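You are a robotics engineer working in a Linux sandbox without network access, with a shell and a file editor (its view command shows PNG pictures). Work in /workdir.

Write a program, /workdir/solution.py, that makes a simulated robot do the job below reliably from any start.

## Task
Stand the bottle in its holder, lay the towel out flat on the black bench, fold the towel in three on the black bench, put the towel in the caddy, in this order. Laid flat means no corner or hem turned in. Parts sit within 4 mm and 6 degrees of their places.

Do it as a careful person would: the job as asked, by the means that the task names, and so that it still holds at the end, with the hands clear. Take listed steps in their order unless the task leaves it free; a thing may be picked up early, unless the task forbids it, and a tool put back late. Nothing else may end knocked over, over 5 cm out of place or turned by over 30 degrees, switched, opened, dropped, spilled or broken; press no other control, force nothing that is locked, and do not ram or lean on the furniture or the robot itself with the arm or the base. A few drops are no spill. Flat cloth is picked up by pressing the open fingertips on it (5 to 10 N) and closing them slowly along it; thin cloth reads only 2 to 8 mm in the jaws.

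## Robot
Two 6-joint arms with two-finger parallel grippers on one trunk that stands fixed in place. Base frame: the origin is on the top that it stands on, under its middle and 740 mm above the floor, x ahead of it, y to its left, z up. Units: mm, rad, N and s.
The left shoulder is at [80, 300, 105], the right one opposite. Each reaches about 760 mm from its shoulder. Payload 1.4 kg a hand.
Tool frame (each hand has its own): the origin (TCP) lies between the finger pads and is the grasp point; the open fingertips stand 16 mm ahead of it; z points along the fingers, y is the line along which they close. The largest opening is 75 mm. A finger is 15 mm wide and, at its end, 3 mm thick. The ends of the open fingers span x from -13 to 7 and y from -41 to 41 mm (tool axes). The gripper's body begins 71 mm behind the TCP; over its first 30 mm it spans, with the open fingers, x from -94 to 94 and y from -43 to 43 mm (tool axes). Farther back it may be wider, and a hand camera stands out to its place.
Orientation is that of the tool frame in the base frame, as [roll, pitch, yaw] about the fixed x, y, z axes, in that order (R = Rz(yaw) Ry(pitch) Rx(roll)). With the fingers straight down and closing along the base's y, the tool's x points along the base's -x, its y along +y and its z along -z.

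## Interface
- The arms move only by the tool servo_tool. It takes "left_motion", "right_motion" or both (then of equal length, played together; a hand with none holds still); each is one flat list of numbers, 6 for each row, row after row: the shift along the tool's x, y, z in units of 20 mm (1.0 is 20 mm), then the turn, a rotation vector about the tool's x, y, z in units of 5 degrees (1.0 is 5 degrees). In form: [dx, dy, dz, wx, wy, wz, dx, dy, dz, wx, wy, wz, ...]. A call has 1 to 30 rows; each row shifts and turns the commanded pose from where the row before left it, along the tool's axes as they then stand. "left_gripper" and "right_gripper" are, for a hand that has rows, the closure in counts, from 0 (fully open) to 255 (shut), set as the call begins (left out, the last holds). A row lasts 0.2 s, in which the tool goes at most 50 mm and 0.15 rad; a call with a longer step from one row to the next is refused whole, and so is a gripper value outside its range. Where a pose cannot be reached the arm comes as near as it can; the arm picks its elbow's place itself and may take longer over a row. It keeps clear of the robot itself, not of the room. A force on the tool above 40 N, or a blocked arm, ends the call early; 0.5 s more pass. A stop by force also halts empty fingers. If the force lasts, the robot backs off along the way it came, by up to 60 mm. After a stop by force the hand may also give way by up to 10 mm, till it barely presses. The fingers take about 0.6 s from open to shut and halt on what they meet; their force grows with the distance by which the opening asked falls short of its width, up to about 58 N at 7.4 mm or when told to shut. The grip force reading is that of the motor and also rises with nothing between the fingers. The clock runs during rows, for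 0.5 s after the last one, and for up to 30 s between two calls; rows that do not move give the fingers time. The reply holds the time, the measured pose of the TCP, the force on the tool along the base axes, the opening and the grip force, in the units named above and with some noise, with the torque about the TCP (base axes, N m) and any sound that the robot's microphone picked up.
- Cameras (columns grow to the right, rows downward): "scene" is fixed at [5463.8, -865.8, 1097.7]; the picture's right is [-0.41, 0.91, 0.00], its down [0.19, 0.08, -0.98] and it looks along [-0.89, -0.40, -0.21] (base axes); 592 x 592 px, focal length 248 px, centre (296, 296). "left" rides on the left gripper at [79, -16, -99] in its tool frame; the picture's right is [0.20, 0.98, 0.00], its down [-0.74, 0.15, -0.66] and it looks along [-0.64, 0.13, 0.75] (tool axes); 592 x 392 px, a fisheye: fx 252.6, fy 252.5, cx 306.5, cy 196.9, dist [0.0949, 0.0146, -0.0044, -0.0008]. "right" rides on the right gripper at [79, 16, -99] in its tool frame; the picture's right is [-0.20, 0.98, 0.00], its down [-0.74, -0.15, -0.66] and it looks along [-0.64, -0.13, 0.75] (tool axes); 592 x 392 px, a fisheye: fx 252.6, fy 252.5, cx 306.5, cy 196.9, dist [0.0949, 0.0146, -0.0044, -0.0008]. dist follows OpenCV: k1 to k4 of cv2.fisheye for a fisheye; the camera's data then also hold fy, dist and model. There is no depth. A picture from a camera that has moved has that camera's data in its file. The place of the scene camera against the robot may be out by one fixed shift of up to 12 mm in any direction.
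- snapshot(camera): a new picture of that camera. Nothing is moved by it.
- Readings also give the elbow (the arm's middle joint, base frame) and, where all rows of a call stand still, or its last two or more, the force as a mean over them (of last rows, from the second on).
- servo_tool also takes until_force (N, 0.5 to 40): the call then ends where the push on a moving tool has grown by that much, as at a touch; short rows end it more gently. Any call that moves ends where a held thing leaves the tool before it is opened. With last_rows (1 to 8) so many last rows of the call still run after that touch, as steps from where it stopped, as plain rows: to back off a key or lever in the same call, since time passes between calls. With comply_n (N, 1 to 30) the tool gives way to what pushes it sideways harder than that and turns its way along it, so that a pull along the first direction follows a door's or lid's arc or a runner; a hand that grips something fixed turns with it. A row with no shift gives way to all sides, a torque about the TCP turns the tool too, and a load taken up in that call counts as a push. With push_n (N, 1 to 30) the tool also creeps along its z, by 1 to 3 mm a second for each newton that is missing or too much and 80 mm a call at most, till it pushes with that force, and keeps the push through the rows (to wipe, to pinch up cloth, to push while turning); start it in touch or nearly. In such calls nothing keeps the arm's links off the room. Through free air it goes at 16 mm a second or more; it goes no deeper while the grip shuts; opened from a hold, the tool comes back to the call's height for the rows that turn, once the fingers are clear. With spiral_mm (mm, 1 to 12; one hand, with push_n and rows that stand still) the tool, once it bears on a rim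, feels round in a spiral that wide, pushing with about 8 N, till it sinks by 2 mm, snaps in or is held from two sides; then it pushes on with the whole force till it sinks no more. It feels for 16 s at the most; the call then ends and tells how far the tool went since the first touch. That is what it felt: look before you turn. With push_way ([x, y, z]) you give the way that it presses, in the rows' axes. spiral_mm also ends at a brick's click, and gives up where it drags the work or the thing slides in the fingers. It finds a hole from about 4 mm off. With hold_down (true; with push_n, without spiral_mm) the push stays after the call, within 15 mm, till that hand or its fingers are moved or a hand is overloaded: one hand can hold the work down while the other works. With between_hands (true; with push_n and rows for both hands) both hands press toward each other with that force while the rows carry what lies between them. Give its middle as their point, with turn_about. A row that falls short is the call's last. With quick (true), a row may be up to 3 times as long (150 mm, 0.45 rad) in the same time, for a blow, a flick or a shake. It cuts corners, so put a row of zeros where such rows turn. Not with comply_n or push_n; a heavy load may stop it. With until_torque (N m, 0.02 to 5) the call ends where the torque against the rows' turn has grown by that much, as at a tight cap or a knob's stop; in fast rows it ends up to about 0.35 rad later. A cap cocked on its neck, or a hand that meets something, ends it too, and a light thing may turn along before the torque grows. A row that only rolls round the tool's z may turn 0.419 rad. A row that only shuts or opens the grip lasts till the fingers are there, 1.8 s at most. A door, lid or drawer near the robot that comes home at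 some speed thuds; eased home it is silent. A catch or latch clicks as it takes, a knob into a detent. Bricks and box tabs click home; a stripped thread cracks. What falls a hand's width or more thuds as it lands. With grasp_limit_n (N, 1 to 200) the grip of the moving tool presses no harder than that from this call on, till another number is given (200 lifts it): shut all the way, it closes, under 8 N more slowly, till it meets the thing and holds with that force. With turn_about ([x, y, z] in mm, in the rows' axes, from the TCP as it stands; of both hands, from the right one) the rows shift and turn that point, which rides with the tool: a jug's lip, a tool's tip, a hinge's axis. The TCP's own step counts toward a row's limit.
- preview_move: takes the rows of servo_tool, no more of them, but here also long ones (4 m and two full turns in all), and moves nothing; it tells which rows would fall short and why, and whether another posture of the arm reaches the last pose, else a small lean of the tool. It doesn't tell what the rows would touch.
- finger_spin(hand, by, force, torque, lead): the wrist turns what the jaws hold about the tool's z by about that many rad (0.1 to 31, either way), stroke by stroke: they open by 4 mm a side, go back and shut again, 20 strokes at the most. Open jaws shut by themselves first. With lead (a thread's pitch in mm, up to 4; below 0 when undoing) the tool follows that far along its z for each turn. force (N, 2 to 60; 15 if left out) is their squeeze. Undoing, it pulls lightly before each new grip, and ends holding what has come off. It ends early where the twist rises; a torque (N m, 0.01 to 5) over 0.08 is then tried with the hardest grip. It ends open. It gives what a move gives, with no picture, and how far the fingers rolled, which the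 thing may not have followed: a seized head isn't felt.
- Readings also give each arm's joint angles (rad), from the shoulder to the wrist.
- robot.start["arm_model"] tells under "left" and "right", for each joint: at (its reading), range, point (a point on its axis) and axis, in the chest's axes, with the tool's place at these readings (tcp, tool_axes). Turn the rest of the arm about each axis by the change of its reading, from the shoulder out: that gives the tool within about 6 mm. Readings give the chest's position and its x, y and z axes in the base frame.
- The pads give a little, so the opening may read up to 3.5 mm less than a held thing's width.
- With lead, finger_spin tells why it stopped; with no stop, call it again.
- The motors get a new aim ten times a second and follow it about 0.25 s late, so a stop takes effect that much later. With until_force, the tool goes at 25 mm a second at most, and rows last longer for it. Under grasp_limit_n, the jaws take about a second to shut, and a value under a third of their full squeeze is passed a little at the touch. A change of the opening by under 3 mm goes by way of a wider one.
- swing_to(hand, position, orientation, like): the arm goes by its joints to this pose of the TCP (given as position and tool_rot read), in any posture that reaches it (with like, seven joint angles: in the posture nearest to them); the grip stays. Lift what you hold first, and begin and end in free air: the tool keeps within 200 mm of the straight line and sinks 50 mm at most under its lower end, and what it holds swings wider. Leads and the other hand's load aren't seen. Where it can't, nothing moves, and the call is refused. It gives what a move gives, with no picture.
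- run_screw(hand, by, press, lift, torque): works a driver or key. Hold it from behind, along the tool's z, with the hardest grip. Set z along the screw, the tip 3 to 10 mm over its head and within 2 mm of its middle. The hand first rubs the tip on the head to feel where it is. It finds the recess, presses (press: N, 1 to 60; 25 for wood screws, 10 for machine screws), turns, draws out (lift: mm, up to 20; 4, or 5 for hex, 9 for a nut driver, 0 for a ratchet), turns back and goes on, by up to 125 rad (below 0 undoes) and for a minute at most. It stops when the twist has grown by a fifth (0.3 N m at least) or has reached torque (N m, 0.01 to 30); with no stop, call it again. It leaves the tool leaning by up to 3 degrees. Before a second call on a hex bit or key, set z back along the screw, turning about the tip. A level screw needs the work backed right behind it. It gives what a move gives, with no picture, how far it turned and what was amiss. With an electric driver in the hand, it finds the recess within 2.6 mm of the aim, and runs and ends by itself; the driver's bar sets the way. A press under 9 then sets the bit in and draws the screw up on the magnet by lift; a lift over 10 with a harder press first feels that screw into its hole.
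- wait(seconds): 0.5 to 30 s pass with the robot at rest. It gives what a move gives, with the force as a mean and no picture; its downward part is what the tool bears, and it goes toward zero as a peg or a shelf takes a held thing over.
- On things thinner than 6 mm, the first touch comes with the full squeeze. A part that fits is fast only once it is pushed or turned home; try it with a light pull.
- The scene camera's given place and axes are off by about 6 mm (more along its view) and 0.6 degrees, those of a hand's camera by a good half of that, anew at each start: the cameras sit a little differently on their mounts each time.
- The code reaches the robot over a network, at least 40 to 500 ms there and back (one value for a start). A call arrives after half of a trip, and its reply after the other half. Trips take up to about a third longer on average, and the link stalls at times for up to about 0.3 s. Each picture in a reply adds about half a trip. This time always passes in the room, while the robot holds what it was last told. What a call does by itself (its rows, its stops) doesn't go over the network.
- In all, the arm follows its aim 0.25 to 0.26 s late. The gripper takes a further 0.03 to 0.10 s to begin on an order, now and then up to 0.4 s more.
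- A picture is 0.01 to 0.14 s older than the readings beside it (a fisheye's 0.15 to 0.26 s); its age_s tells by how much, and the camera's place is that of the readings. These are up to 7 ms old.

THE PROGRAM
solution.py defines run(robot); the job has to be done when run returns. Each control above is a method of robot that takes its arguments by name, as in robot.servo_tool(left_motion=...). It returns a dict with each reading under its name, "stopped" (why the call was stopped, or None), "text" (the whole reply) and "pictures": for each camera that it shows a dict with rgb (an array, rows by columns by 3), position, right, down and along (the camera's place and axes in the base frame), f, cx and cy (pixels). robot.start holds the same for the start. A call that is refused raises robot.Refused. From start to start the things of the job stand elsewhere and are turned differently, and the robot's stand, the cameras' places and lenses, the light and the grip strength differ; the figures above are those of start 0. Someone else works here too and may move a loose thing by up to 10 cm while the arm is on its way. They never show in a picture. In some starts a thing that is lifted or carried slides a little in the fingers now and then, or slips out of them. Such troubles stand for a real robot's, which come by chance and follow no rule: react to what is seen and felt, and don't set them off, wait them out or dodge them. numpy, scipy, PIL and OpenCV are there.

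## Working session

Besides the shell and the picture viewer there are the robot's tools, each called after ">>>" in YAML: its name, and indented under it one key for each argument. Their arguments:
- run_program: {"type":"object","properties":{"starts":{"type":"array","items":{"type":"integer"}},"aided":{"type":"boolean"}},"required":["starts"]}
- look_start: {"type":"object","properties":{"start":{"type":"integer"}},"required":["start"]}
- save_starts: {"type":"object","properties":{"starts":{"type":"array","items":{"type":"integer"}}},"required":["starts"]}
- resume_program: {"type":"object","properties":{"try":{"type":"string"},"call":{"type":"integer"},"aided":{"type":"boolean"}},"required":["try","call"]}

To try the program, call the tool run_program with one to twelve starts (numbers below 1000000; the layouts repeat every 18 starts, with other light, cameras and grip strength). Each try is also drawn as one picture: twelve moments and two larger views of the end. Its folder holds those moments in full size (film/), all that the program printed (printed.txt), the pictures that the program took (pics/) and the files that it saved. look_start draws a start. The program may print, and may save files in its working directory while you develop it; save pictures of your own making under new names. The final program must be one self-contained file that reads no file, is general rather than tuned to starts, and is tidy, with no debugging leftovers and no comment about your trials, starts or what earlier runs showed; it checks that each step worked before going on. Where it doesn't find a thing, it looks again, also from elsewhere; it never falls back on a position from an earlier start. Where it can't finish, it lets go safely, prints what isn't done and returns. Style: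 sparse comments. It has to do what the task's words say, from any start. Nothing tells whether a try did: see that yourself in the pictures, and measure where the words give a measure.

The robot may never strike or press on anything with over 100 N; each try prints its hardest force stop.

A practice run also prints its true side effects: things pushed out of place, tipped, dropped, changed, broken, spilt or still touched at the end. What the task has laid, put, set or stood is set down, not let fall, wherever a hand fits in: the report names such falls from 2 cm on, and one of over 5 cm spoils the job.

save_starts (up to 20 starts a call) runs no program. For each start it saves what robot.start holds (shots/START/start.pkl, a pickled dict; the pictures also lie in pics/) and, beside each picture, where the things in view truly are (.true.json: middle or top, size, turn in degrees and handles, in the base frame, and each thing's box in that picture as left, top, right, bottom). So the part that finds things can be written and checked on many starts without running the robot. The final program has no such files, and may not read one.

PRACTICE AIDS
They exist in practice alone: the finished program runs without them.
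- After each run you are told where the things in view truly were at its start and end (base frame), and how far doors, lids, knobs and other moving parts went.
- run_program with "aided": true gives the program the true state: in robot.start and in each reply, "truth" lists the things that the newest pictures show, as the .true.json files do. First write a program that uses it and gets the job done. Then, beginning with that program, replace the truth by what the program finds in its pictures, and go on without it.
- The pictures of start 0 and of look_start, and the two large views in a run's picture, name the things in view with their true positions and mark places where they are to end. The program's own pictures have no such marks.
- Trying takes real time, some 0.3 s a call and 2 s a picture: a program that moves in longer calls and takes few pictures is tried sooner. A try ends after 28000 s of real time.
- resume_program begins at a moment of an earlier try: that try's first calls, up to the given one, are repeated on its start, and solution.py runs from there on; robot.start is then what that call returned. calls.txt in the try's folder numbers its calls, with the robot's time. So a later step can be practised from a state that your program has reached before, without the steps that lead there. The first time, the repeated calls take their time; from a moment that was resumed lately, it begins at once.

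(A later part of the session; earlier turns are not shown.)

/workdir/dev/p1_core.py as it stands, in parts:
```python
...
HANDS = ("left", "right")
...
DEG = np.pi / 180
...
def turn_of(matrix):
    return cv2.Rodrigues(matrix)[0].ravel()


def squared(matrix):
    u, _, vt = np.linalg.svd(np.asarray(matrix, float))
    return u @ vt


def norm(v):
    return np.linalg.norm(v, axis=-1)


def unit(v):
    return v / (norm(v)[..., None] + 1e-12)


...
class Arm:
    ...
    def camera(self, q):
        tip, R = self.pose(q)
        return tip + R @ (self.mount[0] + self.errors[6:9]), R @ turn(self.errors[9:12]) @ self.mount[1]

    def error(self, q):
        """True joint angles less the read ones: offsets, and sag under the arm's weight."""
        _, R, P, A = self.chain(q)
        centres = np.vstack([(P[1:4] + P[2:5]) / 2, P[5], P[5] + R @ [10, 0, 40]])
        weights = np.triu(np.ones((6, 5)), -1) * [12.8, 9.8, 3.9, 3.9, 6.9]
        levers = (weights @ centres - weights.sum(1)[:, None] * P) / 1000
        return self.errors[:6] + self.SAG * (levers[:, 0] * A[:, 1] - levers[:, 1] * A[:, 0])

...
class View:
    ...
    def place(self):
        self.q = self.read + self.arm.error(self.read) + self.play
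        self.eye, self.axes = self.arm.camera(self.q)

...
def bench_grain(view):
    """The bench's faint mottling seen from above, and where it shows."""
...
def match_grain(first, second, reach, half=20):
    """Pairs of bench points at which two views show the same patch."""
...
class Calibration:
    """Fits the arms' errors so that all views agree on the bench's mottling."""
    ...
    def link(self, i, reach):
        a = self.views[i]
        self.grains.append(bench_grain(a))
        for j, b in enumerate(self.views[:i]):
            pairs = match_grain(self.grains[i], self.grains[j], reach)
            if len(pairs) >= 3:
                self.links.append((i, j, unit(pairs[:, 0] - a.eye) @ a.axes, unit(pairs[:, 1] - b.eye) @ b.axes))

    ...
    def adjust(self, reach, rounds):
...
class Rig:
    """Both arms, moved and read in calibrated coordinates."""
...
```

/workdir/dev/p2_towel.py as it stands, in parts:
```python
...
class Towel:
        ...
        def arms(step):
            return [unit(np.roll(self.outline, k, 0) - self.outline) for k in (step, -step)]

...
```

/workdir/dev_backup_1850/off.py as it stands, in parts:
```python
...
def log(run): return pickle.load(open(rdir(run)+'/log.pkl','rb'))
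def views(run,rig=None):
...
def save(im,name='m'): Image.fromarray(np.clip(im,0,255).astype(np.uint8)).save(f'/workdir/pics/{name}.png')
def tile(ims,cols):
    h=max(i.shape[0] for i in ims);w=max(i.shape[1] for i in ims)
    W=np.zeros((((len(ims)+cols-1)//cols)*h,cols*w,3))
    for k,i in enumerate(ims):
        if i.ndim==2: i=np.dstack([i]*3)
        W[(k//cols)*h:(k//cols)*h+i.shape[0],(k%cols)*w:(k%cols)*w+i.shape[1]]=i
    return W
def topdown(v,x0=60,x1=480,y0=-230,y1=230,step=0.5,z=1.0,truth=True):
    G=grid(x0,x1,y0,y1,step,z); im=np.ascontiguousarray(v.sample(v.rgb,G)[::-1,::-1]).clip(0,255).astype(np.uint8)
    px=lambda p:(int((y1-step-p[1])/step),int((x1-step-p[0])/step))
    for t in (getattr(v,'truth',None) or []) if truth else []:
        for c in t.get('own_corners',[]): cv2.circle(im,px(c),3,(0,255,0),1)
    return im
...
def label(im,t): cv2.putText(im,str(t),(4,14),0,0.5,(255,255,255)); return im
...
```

View /workdir/pics/m.png

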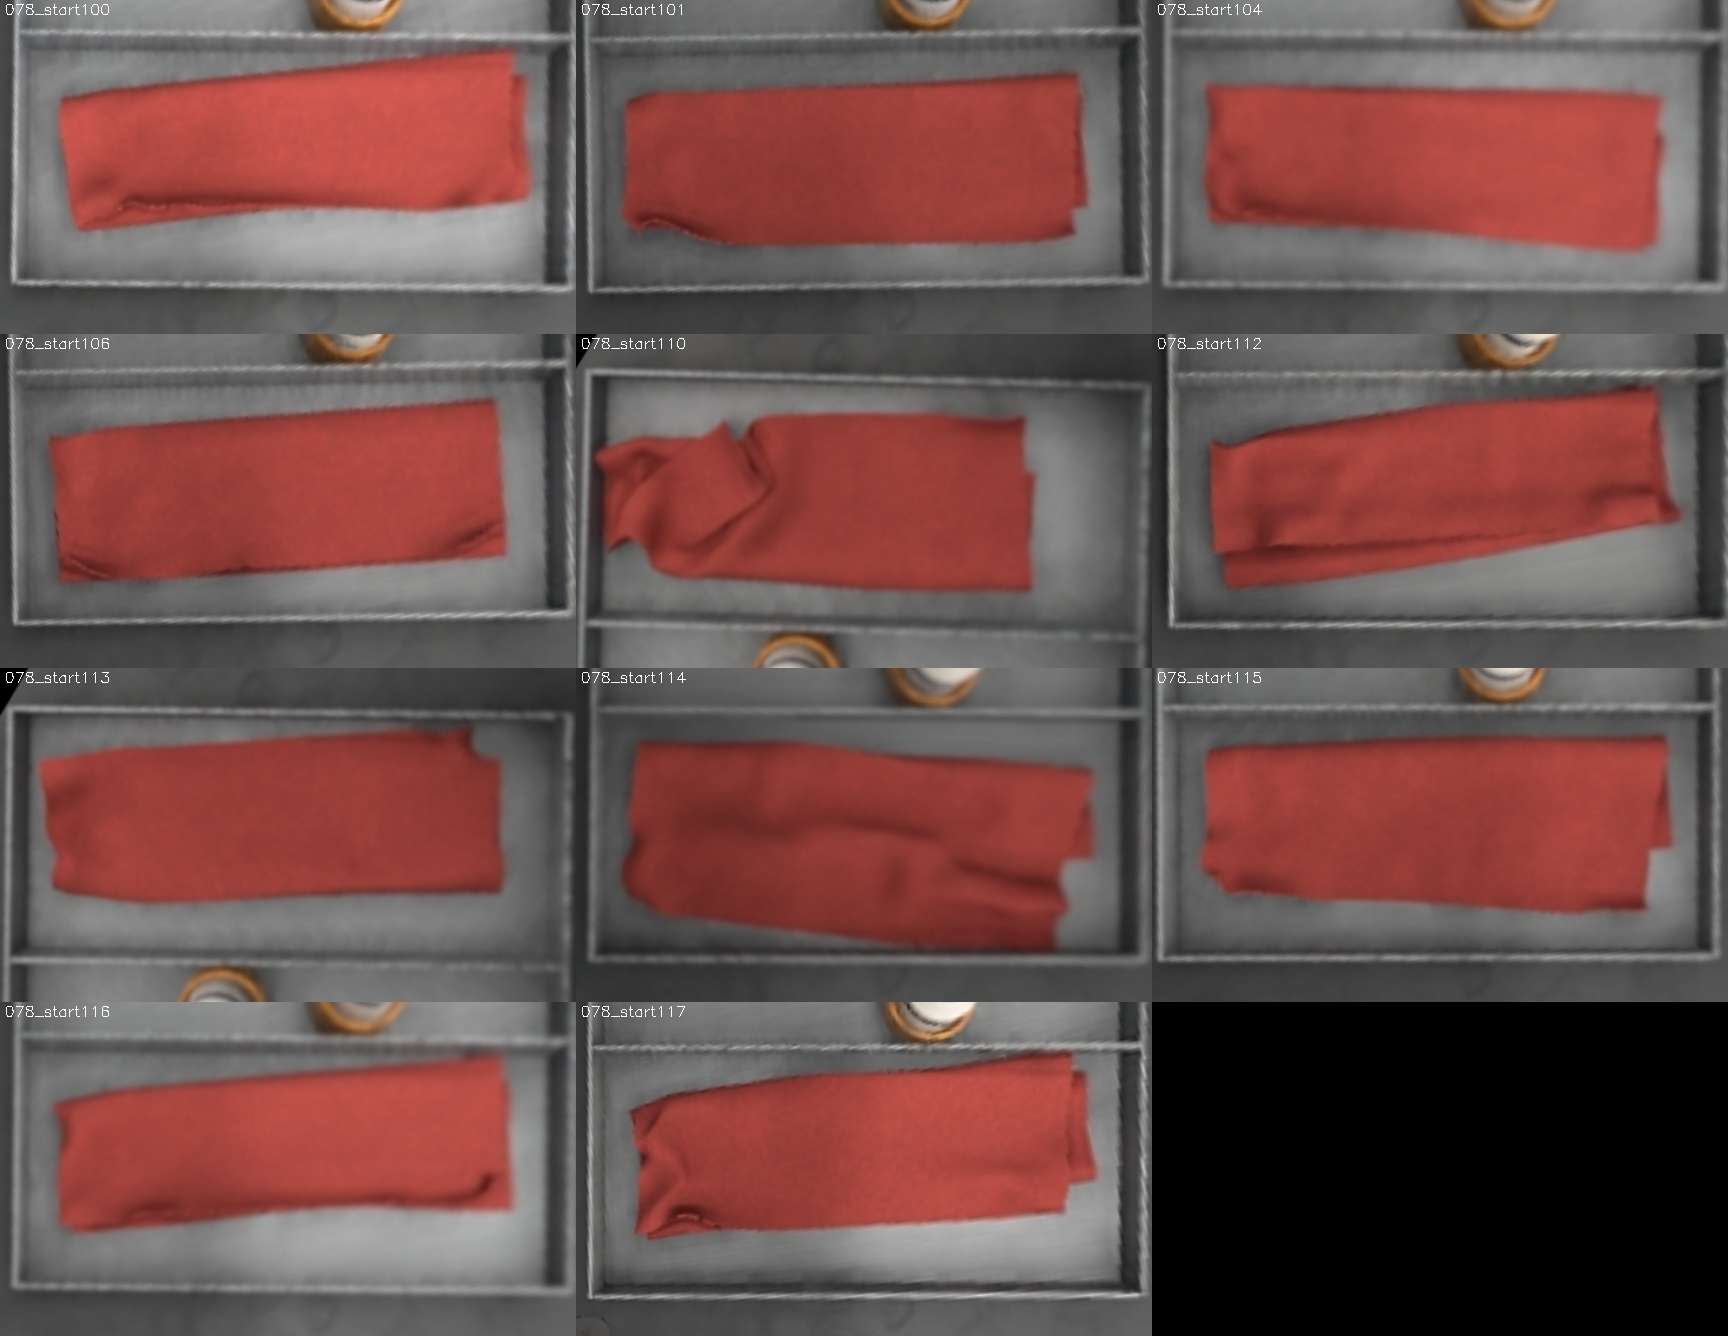

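```bash
cd /workdir/dev; cat > q.py <<'E'
from off import *
import time
run=sys.argv[1]
L=log(run)
def fresh():
    class R: start=L[0][2]
    rig=Rig(R); return rig, views(run,rig)[:12]
def show(rig,c,tag):
    print(tag,'agreed',c.agreed,'links',len(c.links),'pairs',sum(len(l[2]) for l in c.links))
    for h in HANDS:
        e=rig.arms[h].errors; print('  ',h,e[:6]/DEG,e[6:9],e[9:12]/DEG,e[12:15],e[15:]/DEG)
class C(Calibration):
    def __init__(self, views, reaches):
        self.views, self.values = list(views), np.zeros(36 + 6 * len(views))
        for reach in reaches:
            self.grains, self.links = [], []
            for i in range(len(views)): self.link(i, reach)
            self.agreed = self.adjust(reach, 12); show(rig,self,reach)
for reaches in ((36,12,4),(36,36,12,4),(36,24,12,6,4)):
    rig,V=fresh(); t=time.time(); c=C(V,reaches); print(time.time()-t)
    M=np.zeros((12,12),int)
    for i,j,a,b in c.links: M[i,j]=M[j,i]=len(a)
    print(M)
save(tile([v.raw for v in V],4))
E
python3 q.py 078_start105
```

```text
36 agreed 362 links 44 pairs 643
   left [ 1.8  0.1 -1.   1.4  0.4 -2.8] [3.3 0.2 7.4] [-0.  -0.3  0.2] [-0.4 -3.7 -0.6] [-0.3 -0.8 -0.2]
   right [ 1.2  2.2  0.4  6.1  0.6 -1.1] [-0.5  1.7  0.5] [-0.5 -0.3 -0.1] [0.4 3.7 9.4] [ 0.4 -0.5  0.1]
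12 agreed 767 links 43 pairs 885
   left [ 1.8  0.3 -1.   1.2  0.4 -2.9] [3.6 0.1 7.3] [-0.1 -0.3  0.2] [-0.4  0.8  1.9] [-0.4 -0.8 -0.2]
   right [ 1.2  0.   0.5  7.2  0.7 -0.5] [-1.9  1.3  1.3] [-0.9  0.1 -0.1] [ 0.4 -0.8  5.5] [ 1.5 -0.2  0.1]
4 agreed 724 links 38 pairs 798
   left [ 1.8  0.2 -1.   1.3  0.4 -2.9] [3.5 0.2 7.1] [-0.1 -0.3  0.2] [-0.4  0.8  0.9] [-0.4 -0.8 -0.2]
   right [ 1.2  0.   0.4  7.3  0.7 -0.5] [-1.9  0.4  1.7] [-1.   0.1 -0.1] [ 0.4 -0.8  6. ] [ 1.5 -0.   0.1]
6.227330207824707
[[ 0 11 38 17 16  0 43 32 23  0 52 43]
 [11  0 10  3  0  0  7  0  0  0  0 10]
 [38 10  0 14  8  0 27 28  3  0 24 39]
 [17  3 14  0  0  0  9 16  9  0 14 19]
 [16  0  8  0  0  0 12  5  0  0 20  0]
 [ 0  0  0  0  0  0  0  0  0  0  0  0]
 [43  7 27  9 12  0  0 22 11  0 52 30]
 [32  0 28 16  5  0 22  0 10  0 28 38]
 [23  0  3  9  0  0 11 10  0  0 11 10]
 [ 0  0  0  0  0  0  0  0  0  0  0  0]
 [52  0 24 14 20  0 52 28 11  0  0 34]
 [43 10 39 19  0  0 30 38 10  0 34  0]]
36 agreed 362 links 44 pairs 643
   left [ 1.8  0.1 -1.   1.4  0.4 -2.8] [3.3 0.2 7.4] [-0.  -0.3  0.2] [-0.4 -3.7 -0.6] [-0.3 -0.8 -0.2]
   right [ 1.2  2.2  0.4  6.1  0.6 -1.1] [-0.5  1.7  0.5] [-0.5 -0.3 -0.1] [0.4 3.7 9.4] [ 0.4 -0.5  0.1]
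36 agreed 707 links 47 pairs 1027
   left [ 2.   0.2 -1.   1.3  0.4 -2.9] [3.5 0.2 7.4] [-0.1 -0.3  0.2] [-0.6  0.8  1.2] [-0.3 -0.9 -0.2]
   right [ 1.1 -0.4  0.3  7.7  0.8 -0.3] [-3.1  2.   2.8] [-0.9  0.1 -0.1] [ 0.6 -0.8  4.7] [1.5 0.2 0.1]
12 agreed 738 links 43 pairs 897
   left [ 1.8  0.3 -1.   1.2  0.4 -2.9] [3.5 0.3 7.4] [-0.1 -0.3  0.2] [-0.4  0.8  1.4] [-0.4 -0.8 -0.2]
   right [ 1.2  0.1  0.5  7.2  0.7 -0.6] [-2.1  0.2  1.4] [-1.   0.2 -0.1] [ 0.4 -0.8  6. ] [ 1.5 -0.2  0.1]
4 agreed 713 links 37 pairs 788
   left [ 1.8  0.2 -1.   1.2  0.4 -2.9] [3.5 0.2 7.2] [-0.1 -0.3  0.2] [-0.4  0.8  1. ] [-0.4 -0.8 -0.2]
   right [ 1.2  0.1  0.4  7.3  0.7 -0.6] [-1.9  0.2  1.8] [-1.   0.1 -0.1] [ 0.4 -0.8  6.2] [ 1.5 -0.   0.1]
7.954766750335693
[[ 0 11 38 17 16  0 43 32 23  0 52 42]
 [11  0 10  3  0  0  7  0  0  0  0 10]
 [38 10  0 13  8  0 28 28  0  0 23 39]
 [17  3 13  0  0  0  9 16  9  0 14 19]
 [16  0  8  0  0  0 11  6  0  0 20  0]
 [ 0  0  0  0  0  0  0  0  0  0  0  0]
 [43  7 28  9 11  0  0 22 11  0 50 29]
 [32  0 28 16  6  0 22  0 10  0 28 38]
 [23  0  0  9  0  0 11 10  0  0 11 10]
 [ 0  0  0  0  0  0  0  0  0  0  0  0]
 [52  0 23 14 20  0 50 28 11  0  0 32]
 [42 10 39 19  0  0 29 38 10  0 32  0]]
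36 agreed 362 links 44 pairs 643
   left [ 1.8  0.1 -1.   1.4  0.4 -2.8] [3.3 0.2 7.4] [-0.  -0.3  0.2] [-0.4 -3.7 -0.6] [-0.3 -0.8 -0.2]
   right [ 1.2  2.2  0.4  6.1  0.6 -1.1] [-0.5  1.7  0.5] [-0.5 -0.3 -0.1] [0.4 3.7 9.4] [ 0.4 -0.5  0.1]
24 agreed 715 links 49 pairs 987
   left [ 1.9  0.2 -0.9  1.2  0.4 -2.9] [3.5 0.2 7.3] [-0.1 -0.3  0.2] [-0.4  0.7  1.1] [-0.3 -0.8 -0.2]
   right [ 1.2 -0.2  0.3  7.5  0.8 -0.4] [-2.6  0.7  2.8] [-1.   0.1 -0.1] [ 0.4 -0.7  6.1] [1.5 0.1 0.1]
12 agreed 741 links 40 pairs 877
   left [ 1.8  0.3 -1.   1.2  0.4 -2.9] [3.5 0.3 7.4] [-0.1 -0.3  0.2] [-0.4  0.8  1.5] [-0.4 -0.8 -0.2]
   right [ 1.2  0.1  0.5  7.2  0.7 -0.6] [-2.2  0.3  1.4] [-1.   0.2 -0.1] [ 0.4 -0.8  6.1] [ 1.5 -0.2  0.1]
6 agreed 722 links 38 pairs 819
   left [ 1.8  0.2 -1.   1.3  0.4 -2.9] [3.3 0.2 7.4] [-0.1 -0.3  0.2] [-0.4  0.6  0.9] [-0.4 -0.8 -0.2]
   right [ 1.2  0.3  0.5  7.1  0.7 -0.7] [-1.8  0.1  1.6] [-1.   0.1 -0.1] [ 0.4 -0.6  6.2] [ 1.5 -0.2  0.1]
4 agreed 722 links 38 pairs 790
   left [ 1.8  0.2 -1.   1.3  0.4 -2.9] [3.5 0.2 7.2] [-0.1 -0.3  0.2] [-0.4  0.9  1. ] [-0.4 -0.8 -0.2]
   right [ 1.2  0.   0.5  7.3  0.7 -0.5] [-1.9  0.2  1.8] [-1.   0.1 -0.1] [ 0.4 -0.9  6.2] [ 1.5 -0.   0.1]
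10.305355072021484
[[ 0 11 37 16 16  0 43 32 23  0 53 44]
 [11  0 10  3  0  0  7  0  0  0  0 10]
 [37 10  0 13  7  0 27 28  0  0 23 39]
 [16  3 13  0  0  0  9 15  9  0 13 19]
 [16  0  7  0  0  0 11  6  0  0 20  3]
 [ 0  0  0  0  0  0  0  0  0  0  0  0]
 [43  7 27  9 11  0  0 22 11  0 50 29]
 [32  0 28 15  6  0 22  0 10  0 28 38]
 [23  0  0  9  0  0 11 10  0  0 11 10]
 [ 0  0  0  0  0  0  0  0  0  0  0  0]
 [53  0 23 13 20  0 50 28 11  0  0 34]
 [44 10 39 19  3  0 29 38 10  0 34  0]]
```

View /workdir/pics/m.png

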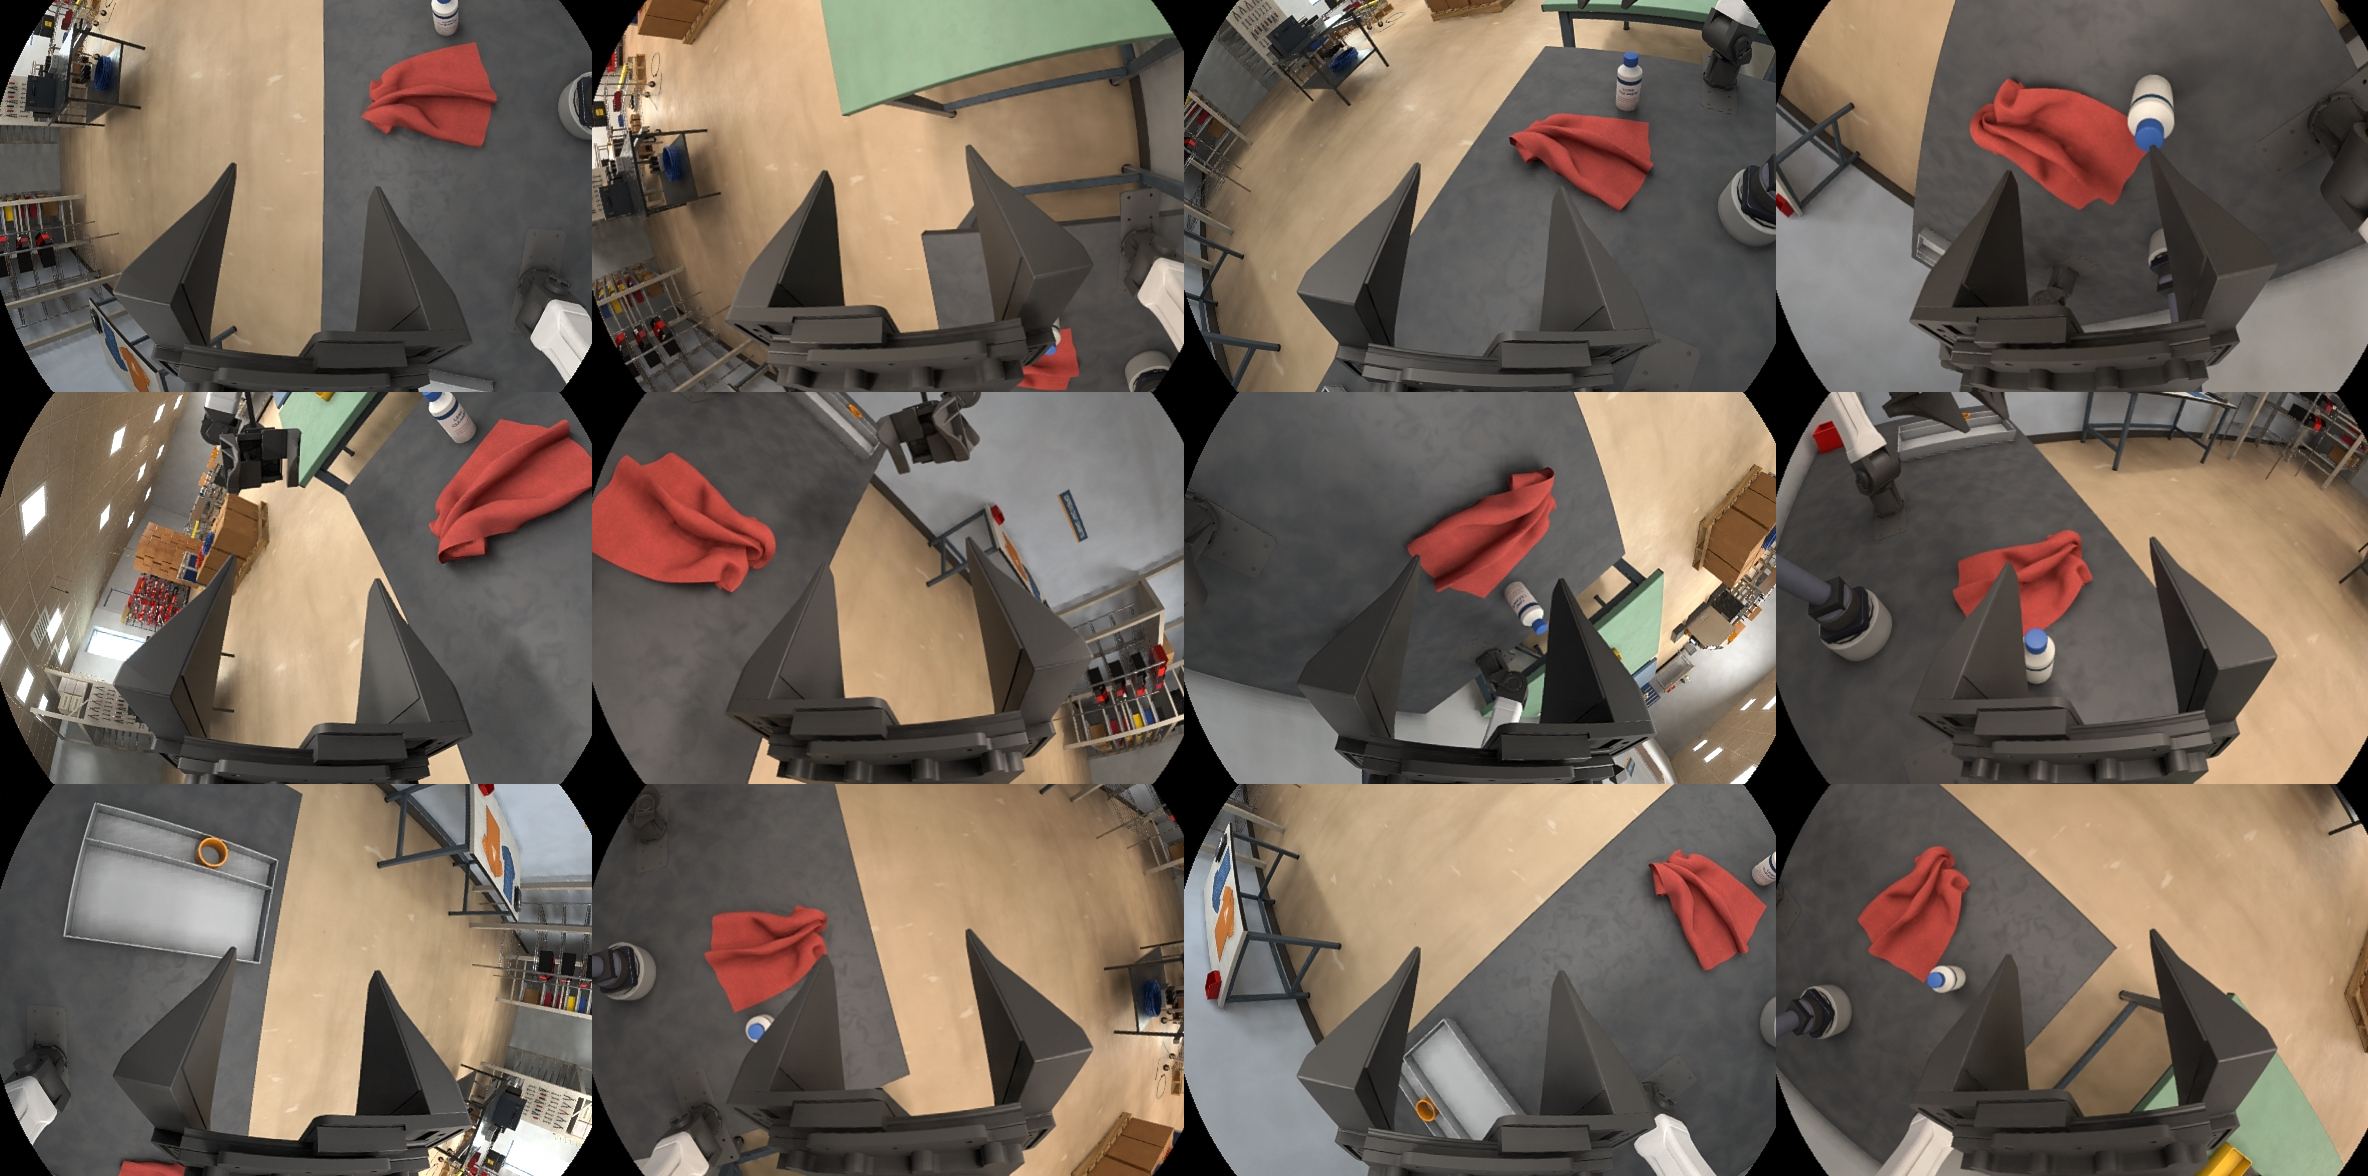

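```bash
cd /workdir/dev; cat > q2.py <<'E'
from off import *
import time
run=sys.argv[1]
L=log(run)
def fresh():
    class R: start=L[0][2]
    rig=Rig(R); return rig, views(run,rig)[:12]
rig,V=fresh()
for v in V: print(v.hand, v.read/DEG)
for k,(n,kw,r) in enumerate(L[:26]):
    if 'left_position' in r: print(k,n,r['stopped'] if 'stopped' in r else '', np.array(r['right_joint angles'])/DEG, r.get('_sent') and r['_sent']['right']/DEG, r['right_ft_force'])
    else: print(k,n,kw, [p.get('age_s') for p in r['pictures'].values()])
c=Calibration(V)
for i in (1,5,9):
  for j in range(12):
    if i!=j:
        p=match_grain(bench_grain(V[i]),bench_grain(V[j]),50)
        if len(p): d=p[:,1]-p[:,0]; print(i,j,len(p),np.median(d,0)[:2],np.percentile(abs(d-np.median(d,0)),75,0)[:2])
E
python3 q2.py 078_start105
```

```text
left [ 11.5 -11.3  71.3  81.8  60.7  92.8]
right [ -25.5   -8.3   64.5   81.7  112.3 -111.3]
left [-35.8 -41.3 138.7  76.8  16.9  66.9]
right [ 51.3 -21.1 104.2  71.5  92.8 -84.8]
left [-0.8 23.8 82.5 69.1 10.3 28.4]
right [-0.4 23.8 82.8 67.6 10.3 28.9]
left [ 51.5 -21.3 104.1  71.5  92.  -84.4]
right [-35.9 -41.  139.   78.2  15.6  64.8]
left [ -26.    -9.5   65.3   81.   112.3 -111.8]
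right [ 11.  -12.2  72.1  80.1  59.6  94.2]
left [-20.5 -16.9  75.2  82.2  63.3 111.1]
right [-19.8 -17.1  75.8  82.1  63.  111.4]
0 start None [ 0.6 24.1  0.  73.3 77.2 89.6  0.6] None [1.0, -0.9, 0.7]
1 swing_to None [ 0.6 24.1  0.  73.3 77.2 89.6  0.6] [ 0.6 24.1 73.3 77.2 89.6  0.6] [-0.6, 0.0, 0.1]
2 swing_to None [ 0.6 24.1  0.  73.3 77.2 89.6  0.6] [ 0.6 24.1 73.3 77.2 89.6  0.6] [-0.4, 0.5, -0.3]
3 servo_tool None [ 5.6 -5.9  0.  81.2 71.9 90.   0.3] [ 5.7 -6.1 81.4 71.5 90.   0. ] [2.8, -0.2, 4.4]
4 servo_tool None [ -25.5   -8.3    0.    64.5   81.7  112.3 -111.3] [ -25.8   -8.9   64.5   81.8  112.9 -111.7] [-0.2, 0.8, -3.4]
5 snapshot {'camera': 'left'} [0.218]
6 snapshot {'camera': 'right'} [0.231]
7 servo_tool None [ 51.3 -21.1   0.  104.2  71.5  92.8 -84.8] [ 51.6 -21.4 104.3  71.5  92.2 -84.8] [1.9, 0.7, 1.6]
8 snapshot {'camera': 'left'} [0.198]
9 snapshot {'camera': 'right'} [0.221]
10 servo_tool None [-0.4 23.8  0.  82.8 67.6 10.3 28.9] [-0.6 24.5 82.1 68.7  9.7 28.6] [0.0, -0.4, 0.0]
11 snapshot {'camera': 'left'} [0.205]
12 snapshot {'camera': 'right'} [0.218]
13 servo_tool None [-35.9 -41.    0.  139.   78.2  15.6  64.8] [-36.1 -41.2 139.3  76.2  16.   67. ] [-0.2, -0.3, 0.5]
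14 snapshot {'camera': 'left'} [0.203]
15 snapshot {'camera': 'right'} [0.216]
16 servo_tool None [ 11.  -12.2   0.   72.1  80.1  59.6  94.2] [ 11.5 -11.7  71.3  81.8  60.2  92.8] [-1.7, 0.0, -3.5]
17 snapshot {'camera': 'left'} [0.192]
18 snapshot {'camera': 'right'} [0.239]
19 servo_tool None [-18.6 -16.8   0.   75.5  82.1  62.8 110.6] [-20.1 -17.4  75.9  81.8  63.  111.7] [1.2, 0.3, 0.9]
20 servo_tool None [-19.8 -17.1   0.   75.8  82.1  63.  111.4] [-20.1 -17.4  75.9  81.8  63.  111.7] [0.6, 0.6, 0.3]
21 snapshot {'camera': 'left'} [0.19]
22 snapshot {'camera': 'right'} [0.236]
23 servo_tool None [ 5.6 -6.3  0.  81.1 72.1 89.7  0.4] [ 5.7 -6.1 81.4 71.5 90.   0. ] [-1.1, -0.9, 0.1]
24 servo_tool None [-35.5  -5.2   0.   80.2  64.8  88.4  -0.4] [-35.6  -6.1  81.   64.2  89.2   0.5] [3.5, -1.9, 3.5]
25 preview_move {'left_motion': [-0.402814925273809, -2.426269934925007, 0.8259206510691754, 0.9324564950639781, 0.08643338297415198, 1.3807272333114928, -0.3379491207853989, -2.5761201604158614, 0.8739858602539708, 0.9292286038618282, 0.08741696290563032, 1.3827799848731828, -0.2674076277648584, -2.7227962273747095, 0.9187800142020794, 0.9259432045173559, 0.08996905501889788, 1.3847888214259783, -0.1941806939414952, -2.865808214148496, 0.9613010656432565, 0.9225780592321441, 0.0925922196265638, 1.3868311342400632, -0.11851151119533598, -3.0045410935203636, 1.0013646016165147, 0.9191245724069733, 0.09528707596735848, 1.388911436472036, -0.04065429262687374, -3.1383888919271294, 1.0387920334212357, 0.9155740997416123, 0.09805331863846353, 1.3910341824940595, 0.03912642025702574, -3.26675701488823, 1.0734109964109826, 0.9119180688268114, 0.10088965072009912, 1.393203693249757, 0.12055646023750577, -3.3890645901759493, 1.105055767236491, 0.9081481057233839, 0.10379374885902888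, 1.3954240786730558, 0.7026126030552785, 0.050110826678188294, 2.1275938012368805, 0.001129528225724312, -0.007822843813135498, -0.00027473231682982054, -1.2070622471180228, -0.0684393966838567, -1.0258064758499255, -0.00022168756325923944, -0.0026385204050380384, 0.00026433809328082634, 1.9291728869443419, 0.11933645628568579, 3.1575127823642815, 0.0009979689708827602, 0.0014609352991648834, -0.000632948088245649, -0.24541171867056583, 0.7700981177179489, 0.11702014125778397, -0.018814643903572098, -0.005797672952382894, 0.011472394605759467, 0.6730116325865998, -0.1469807425012253, -0.3971963407109154, 0.0035260539297403675, 0.009292342742968784, -0.002557168805181185, 0.24473818919332122, -0.7708451087465351, -0.11805796630047465, 0.019186287037879567, 0.00597841714489304, -0.011742362164790856, -0.4276604293439439, -0.6227440730614658, 0.27822459337769556, 0.015074807737989531, -0.003174108250005963, -0.008794853056125377, -0.6780166047555083, 0.1478243614700961, 0.39885083171422775, -0.004076424291757862, -0.010417461286683392, 0.002978351541404047, -0.24548181376578332, 0.7697734055908033, 0.11669416407353787, -0.01857087334309456, -0.006112145431485835, 0.011393797727915241]} []
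1 0 13 [-0.2  0.1] [1.5 1.1]
1 2 9 [0.2 0. ] [0.4 0.4]
1 3 4 [0.4 1.3] [0.5 1. ]
1 4 1 [-2.3  2.3] [0. 0.]
1 6 7 [-0.3  0.1] [1.3 0.6]
1 9 3 [-33.8 -96.6] [5.  1.6]
1 10 2 [-2.4  2. ] [0.4 0.1]
1 11 10 [-0.8  0.2] [1.3 0.3]
5 0 9 [ 24.3 -14.6] [19.3  4.5]
5 2 10 [ 42.9 -18. ] [2.3 1.2]
5 3 10 [43.1 -5.8] [11.2  1.8]
5 4 9 [ 25.1 -15. ] [2.4 1.9]
5 6 6 [ 44.2 -11.4] [1.9 1.7]
5 7 19 [ 42.7 -14.5] [3.  3.6]
5 8 4 [44.2 -9.3] [1.4 0.7]
5 10 12 [ 25.6 -13.6] [18.5  3.8]
5 11 26 [ 44.  -15.4] [2.9 2.6]
9 0 6 [51.8 96.2] [41.  11.4]
9 1 1 [41.3 91.6] [0. 0.]
9 2 5 [41.5 93.7] [10.5  4.5]
9 3 1 [31.9 92.5] [0. 0.]
9 6 2 [49.3 93.2] [0.7 0.3]
9 7 3 [94.2 94.2] [47.3 57.7]
9 8 1 [-1.6 32.8] [0. 0.]
9 10 3 [52.7 23.6] [31.9 23.1]
9 11 6 [51.7 96.3] [27.5  2.3]
```

```bash
cd /workdir/dev; cat > q2.py <<'E'
from off import *
import time
run=sys.argv[1]
L=log(run)
def fresh():
    class R: start=L[0][2]
    rig=Rig(R); return rig, views(run,rig)[:12]
rig,V=fresh()
G=[bench_grain(v) for v in V]
for i in range(12):
  for j in range(i):
        p=match_grain(G[i],G[j],36); q=match_grain(G[i],G[j],60)
        s=''
        for pp in (p,q):
            if len(pp): d=pp[:,1]-pp[:,0]; s+=f'{len(pp):3d} {np.median(d,0)[:2]} {np.percentile(abs(d-np.median(d,0)),75,0)[:2]}'.ljust(45)
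            else: s+=' '*45
        if (i%2 or j%2) and s.strip(): print(i,j,s)
E
python3 q2.py 078_start105
```

```text
1 0   1 [-67.8  28.2] [0. 0.]                      5 [-74.8  35.8] [9.2 6.2]                  
2 1   2 [ 68.2 -39. ] [0.3 2.6]                    1 [ 66.9 -36. ] [0. 0.]                    
3 0   6 [-36.3 -62.3] [10.8  4. ]                 15 [-33.1 -73.9] [ 6.4 14. ]                
3 1                                                4 [ 36.5 -97.2] [30.9 44.6]                
3 2   7 [-31.6 -62.5] [ 8.  10.9]                  4 [-33.3 -65. ] [7.  5.4]                  
5 0   9 [ 1.4 -1.1] [36.4 41.6]                    8 [ 2.7 -1.9] [3.7 3.7]                    
5 2   7 [-10.8  35.5] [ 4.1 17. ]                  8 [-10.2  34.9] [ 3.1 14.1]                
5 4   7 [-9.6 13.2] [1.9 1.9]                      7 [-9.8 12. ] [1.4 2. ]                    
6 1   1 [ 65.6 -29.1] [0. 0.]                                                                 
6 3   1 [47.7 60.1] [0. 0.]                        5 [35.1 90. ] [ 1.9 27.4]                  
6 5   5 [ 29.1 -43.5] [25.9 13.4]                  7 [ 28.9 -39.4] [26.7 13. ]                
7 0  15 [-16.4  38.2] [30.8 17. ]                 19 [-34.9  36.2] [26.2 21.3]                
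7 2   4 [-37.8  46.6] [ 6.2 25.3]                  9 [-35.5  56. ] [13.  20.1]                
7 3                                                2 [12.4 76.8] [0.6 1. ]                    
7 4   2 [-22.1  45.2] [2.2 4.1]                    3 [-25.2  50.2] [4.4 7.5]                  
7 5  22 [-10.5  28.6] [6.5 7.9]                   23 [-10.4  30. ] [6.3 6.9]                  
7 6   7 [-16.3  50.5] [13.3 12.1]                 12 [-18.6  54.3] [37.9 24.9]                
8 3                                                2 [-5.7 91.4] [0.2 0.3]                    
8 5   5 [ -1.5 -35.2] [2.5 4.4]                    6 [ -1.3 -37. ] [3.6 7. ]                  
8 7   7 [  3.2 -53.5] [4.5 6. ]                    6 [  1.9 -51.1] [2.2 4.5]                  
9 0  11 [-9.8 56.1] [12.1 11.5]                   18 [-4.5 63.9] [14.6 34.8]                  
9 1   5 [57.1 19.1] [3.6 3. ]                      4 [57.5 18.7] [6.8 6.4]                    
9 2   9 [33.9 66.2] [42.4  6.2]                   20 [-3.1 70.5] [37.4 14.3]                  
9 5  16 [54.4 36.3] [6.1 6.5]                     18 [55.6 35.8] [5.8 6.6]                    
9 6   6 [-4.3 56. ] [12.  15.3]                    8 [ 7.4 58.3] [12.7 39. ]                  
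9 7  16 [52.7 23.7] [13.6 14.4]                   22 [58.3 16.9] [14.6 19.3]                  
9 8   1 [-35.9   6.1] [0. 0.]                      2 [51.6 88.8] [1.7 1.3]                    
10 3                                                4 [24.3 90.9] [11.2  8.6]                  
10 5   9 [-12.1  11.8] [33.7 39.7]                 10 [  5.9 -10.6] [19.7 27.2]                
10 7  17 [ 28.2 -43.3] [27.2 21.5]                 13 [ 29.3 -38.4] [18.5 16.6]                
10 9  13 [-17.9 -55. ] [18.4 15.8]                 21 [-16.1 -70.6] [12.9 15.9]                
11 0  10 [-53.4  -2.5] [11.  13.9]                 20 [-73.   15.4] [16.8 16.1]                
11 1   9 [ 15.8 -35.8] [0.7 3.9]                   10 [ 16.1 -35.5] [ 6.4 24.2]                
11 2  10 [-67.7   4.3] [ 7.1 17.8]                 17 [-70.4  23.8] [13.7 22. ]                
11 3  10 [-23.   63.1] [2.7 2.2]                    6 [-22.9  63.4] [1.5 2. ]                  
11 4   1 [-53.4  20. ] [0. 0.]                      1 [-53.9  20.2] [0. 0.]                    
11 5  29 [-45.2 -20.2] [12.5  6.9]                 27 [-45.2 -21.1] [11.9  7.2]                
11 6   4 [-56.8  -6.1] [6.2 8.1]                   18 [-75.1  18.9] [14.2  8.5]                
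11 7  36 [-32.9 -38.7] [ 5.  16.4]                 30 [-33.5 -41. ] [ 4.8 10.4]                
11 8   9 [-38.3  15.9] [2.5 1.8]                    9 [-38.7  15.8] [2.2 2.1]                  
11 9   9 [-40.9 -64. ] [25.3 59.2]                 33 [-76.  -69.4] [32.2  9.2]                
11 10  15 [-62.1   9.6] [23.7  7.2]                 22 [-65.4  10.8] [16.8  5.9]                
```

```bash
cd /workdir/dev; cat > q2.py <<'E'
from off import *
import time
run=sys.argv[1]
L=log(run)
def fresh():
    class R: start=L[0][2]
    rig=Rig(R); return rig, views(run,rig)[:12]
rig,V=fresh()
for v in V:
    p=L[v.i][2]['pictures'][v.hand]
    e,A=v.arm.camera(v.read)
    lens=squared(np.array([p[k] for k in ("right","down","along")]).T)
    print(v.hand,np.array(p['position'])-e,turn_of(lens@A.T)/DEG, L[v.i][2].get('clock'))
c=Calibration(V)
print([ (v.hand[0],v.play/DEG) for v in V])
# free fit of each right view against the left views
Lv=[v for v in V if v.hand=='left']
from scipy.optimize import least_squares
rig.arms['right'].errors=np.zeros(18)
for k,v in enumerate(V):
    if v.hand!='right': continue
    best=None
    for d4 in (-8,-4,0,4,8):
      for d6 in (-6,0,6):
        v.play=np.array([0,0,0,d4,0,d6])*DEG; v.place(); g=bench_grain(v)
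        P=np.vstack([match_grain(g,bench_grain(u) if not hasattr(u,'g') else u.g,36) for u in Lv if [setattr(u,'g',getattr(u,'g',None) or bench_grain(u))]])
        if best is None or len(P)>len(best[0]): best=P,v.play.copy(),unit(P[:,0]-v.eye)@v.axes
    P,play,rays=best
    def res(x):
        v.play=x; v.place(); return np.r_[(unit(P[:,1]-v.eye)@v.axes-rays).ravel()*250, x/DEG/10]
    r=least_squares(res,play,loss='cauchy',f_scale=5); r=least_squares(res,r.x,loss='cauchy',f_scale=1)
    e=norm(res(r.x)[:-6].reshape(-1,3)); v0=v.arm.camera(v.read+v.arm.error(v.read))
    print(k,len(P),(e<1.5).sum(),'joints',r.x/DEG,'eye',v.eye-v0[0],'turn',turn_of(v.axes@v0[1].T)/DEG)
E
python3 q2.py 078_start105
```

```text
left [ 0.7 -0.3  0.8] [-0.  0.  0.] None
right [-1.  -1.8 -0.1] [-0.  -0.  -0.1] None
left [ 0.8 -0.2  1. ] [-0.1  0.1 -0.1] None
right [ 0.2 -1.7 -0.3] [-0.   0.   0.1] None
left [0.2 0.1 0.9] [ 0.   0.1 -0. ] None
right [ 0.3 -0.8  1.7] [ 0.  -0.1 -0. ] None
left [ 1.4  0.6 -0.1] [ 0.   0.1 -0.1] None
right [ 1.4 -0.8  1. ] [-0.  -0.  -0.1] None
left [0.9 1.2 0.5] [ 0. -0. -0.] None
right [ 1.2 -0.4  1.1] [-0.   0.1 -0. ] None
left [ 1.2 -0.2  0.7] [ 0. -0. -0.] None
right [ 1.4 -0.9  1.5] [-0.  -0.1  0. ] None
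[('l', array([-0. ,  0.1,  0.1,  0. , -0. ,  0.1])), ('r', array([-0. ,  0. ,  0.1,  0.1, -0.1,  0.1])), ('l', array([ 0.2, -0. ,  0. ,  0. , -0. , -0. ])), ('r', array([-0.3, -0.1, -0. ,  0.1, -0. ,  0.3])), ('l', array([-0.1, -0. , -0.1, -0.1,  0. , -0. ])), ('r', array([0., 0., 0., 0., 0., 0.])), ('l', array([-0. , -0. ,  0. ,  0.1,  0. , -0. ])), ('r', array([ 0.6, -0.2, -0.2, -0.1, -0.4, -0.3])), ('l', array([ 0. ,  0. , -0. , -0. , -0. , -0.1])), ('r', array([0., 0., 0., 0., 0., 0.])), ('l', array([-0.1, -0. , -0. , -0. ,  0. ,  0. ])), ('r', array([-0.3,  0.2,  0.2, -0. ,  0.5, -0.1]))]
1 31 31 joints [-1.3 -0.2  1.3  7.5 -1.5 -1.5] eye [ -5.5  -1.9 -16.8] turn [4.4 8.  0.8]
3 116 115 joints [-5.4 -0.6  0.8  8.2 -4.3 -4.7] eye [ -3.3 -25.9 -10.7] turn [-4.7  7.4  0.5]
5 64 60 joints [-2.4  3.6 -5.8 11.  -1.7 -3. ] eye [ 12.4 -14.8  15.4] turn [ 1.9  5.8 -1.9]
7 117 115 joints [-0.4  2.3 -1.  12.2 -1.3 -7.2] eye [-2.3 -3.4  9.3] turn [5.1 4.4 1.3]
9 110 105 joints [-5.3  1.4 -0.6 -1.9 -3.6 10.8] eye [ 39.8 -21.6  17.5] turn [  7.7   5.8 -10.2]
11 153 153 joints [-3.   1.4 -0.   7.8 -1.9 -3.3] eye [ -0.6  -9.1 -15.9] turn [2.8 7.1 0.5]
```

```bash
cd /workdir/dev; cat > q2.py <<'E'
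from off import *
run=sys.argv[1]
L=log(run)
def fresh():
    class R: start=L[0][2]
    rig=Rig(R); return rig, views(run,rig)[:12]
rig,V=fresh()
print(rig.arms['right'].limits/DEG)
c=Calibration(V)
ims=[label(topdown(v,0,600,-450,350,1.6)*1,k) for k,v in enumerate(V) if k in (0,1,3,5,7,9,11,10)]
save(tile([i*1.3 for i in ims],4))
for k in (13,16,19): print(L[k][2]['text'][:900]); print(len(L[k][1]['right_motion'])/6, L[k][2]['clock'], L[k-3][2]['clock'])
E
python3 q2.py 078_start105
```

```text
[[-148.  173.]
 [ -88.  118.]
 [   2.  175.]
 [ -88.   88.]
 [   2.  178.]
 [-118.  118.]]
clock: 22.6
left_position: [260.2, 127.8, 224.3]
left_tool_rot: [2.693, 0.011, 0.773]
left_ft_force: [1.0, 0.4, 1.2]
left_mean force: [1.05, -1.05, 1.25]
left_torque: [-0.04, -0.01, 0.0]
left_gripper_width: 74.7
left_gripper_force: 0.1
left_joint angles: [0.899, -0.372, 0.0, 1.817, 1.248, 1.606, -1.473]
left_elbow: [11.9, 358.7, 354.5]
right_position: [228.5, -211.1, 248.0]
right_tool_rot: [2.091, -1.0, 2.048]
right_ft_force: [-0.2, -0.3, 0.5]
right_mean force: [-0.29, -0.67, 1.75]
right_torque: [0.01, -0.01, 0.03]
right_gripper_width: 75.1
right_gripper_force: 0.1
right_joint angles: [-0.627, -0.716, 0.0, 2.426, 1.365, 0.272, 1.131]
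right_elbow: [-62.8, -209.7, 303.5]
left joints allow a turn about the tool's z of: [0.524, -3.84]
right joints allow a turn about the tool's z of: [0.873, -4.014]
chest position: [-0.2, 0.2, 105.1]
chest axes: [[1.0, 0.0, 0.0], [0.0, 1.0, 0.0], [0.0, 0.0, 1
27.0 22.6 16.5
clock: 26.3
left_position: [288.0, 523.4, 409.0]
left_tool_rot: [2.473, -0.535, 1.991]
left_ft_force: [-1.3, -1.1, -3.1]
left_mean force: [-1.88, -0.15, -4.48]
left_torque: [-0.04, -0.08, 0.0]
left_gripper_width: 74.7
left_gripper_force: 0.1
left_joint angles: [-0.454, -0.166, 0.0, 1.14, 1.414, 1.96, -1.951]
left_elbow: [38.0, 290.7, 367.8]
right_position: [305.7, -128.0, 390.6]
right_tool_rot: [2.395, -0.45, 2.065]
right_ft_force: [-1.7, 0.0, -3.5]
right_mean force: [-1.61, -0.66, -3.68]
right_torque: [0.09, -0.06, -0.01]
right_gripper_width: 75.1
right_gripper_force: 0.0
right_joint angles: [0.192, -0.213, 0.0, 1.258, 1.398, 1.04, 1.644]
right_elbow: [25.3, -309.5, 364.4]
left joints allow a turn about the tool's z of: [0.0, -0.698]
right joints allow a turn about the tool's z of: [0.349, -1.047]
chest position: [-0.2, 0.2, 105.1]
chest axes: [[1.0, 0.0, 0.0], [0.0, 1.0, 0.0], [0.0, 0.
15.0 26.3 22.6
clock: 33.2
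left_position: [342.1, 290.3, 385.9]
left_tool_rot: [-2.483, -0.494, -1.295]
left_ft_force: [2.5, 0.6, 5.7]
left_torque: [0.02, 0.1, 0.02]
left_gripper_width: 74.7
left_gripper_force: 0.0
left_joint angles: [-0.365, -0.293, 0.0, 1.311, 1.433, 1.129, 1.815]
left_elbow: [7.4, 281.9, 356.5]
right_position: [344.2, -276.8, 388.5]
right_tool_rot: [2.548, -0.586, 1.243]
right_ft_force: [1.2, 0.3, 0.9]
right_torque: [0.02, 0.0, 0.06]
right_gripper_width: 75.1
right_gripper_force: 0.0
right_joint angles: [-0.325, -0.293, 0.0, 1.318, 1.433, 1.096, 1.93]
right_elbow: [4.4, -278.7, 356.9]
left joints allow a turn about the tool's z of: [1.047, -0.175]
right joints allow a turn about the tool's z of: [0.0, -1.222]
chest position: [-0.2, 0.2, 105.1]
chest axes: [[1.0, 0.0, 0.0], [0.0, 1.0, 0.0], [0.0, 0.0, 1.0]]
head pan, tilt: [0.199, 1.201]
30.0 33.2 26.3
```

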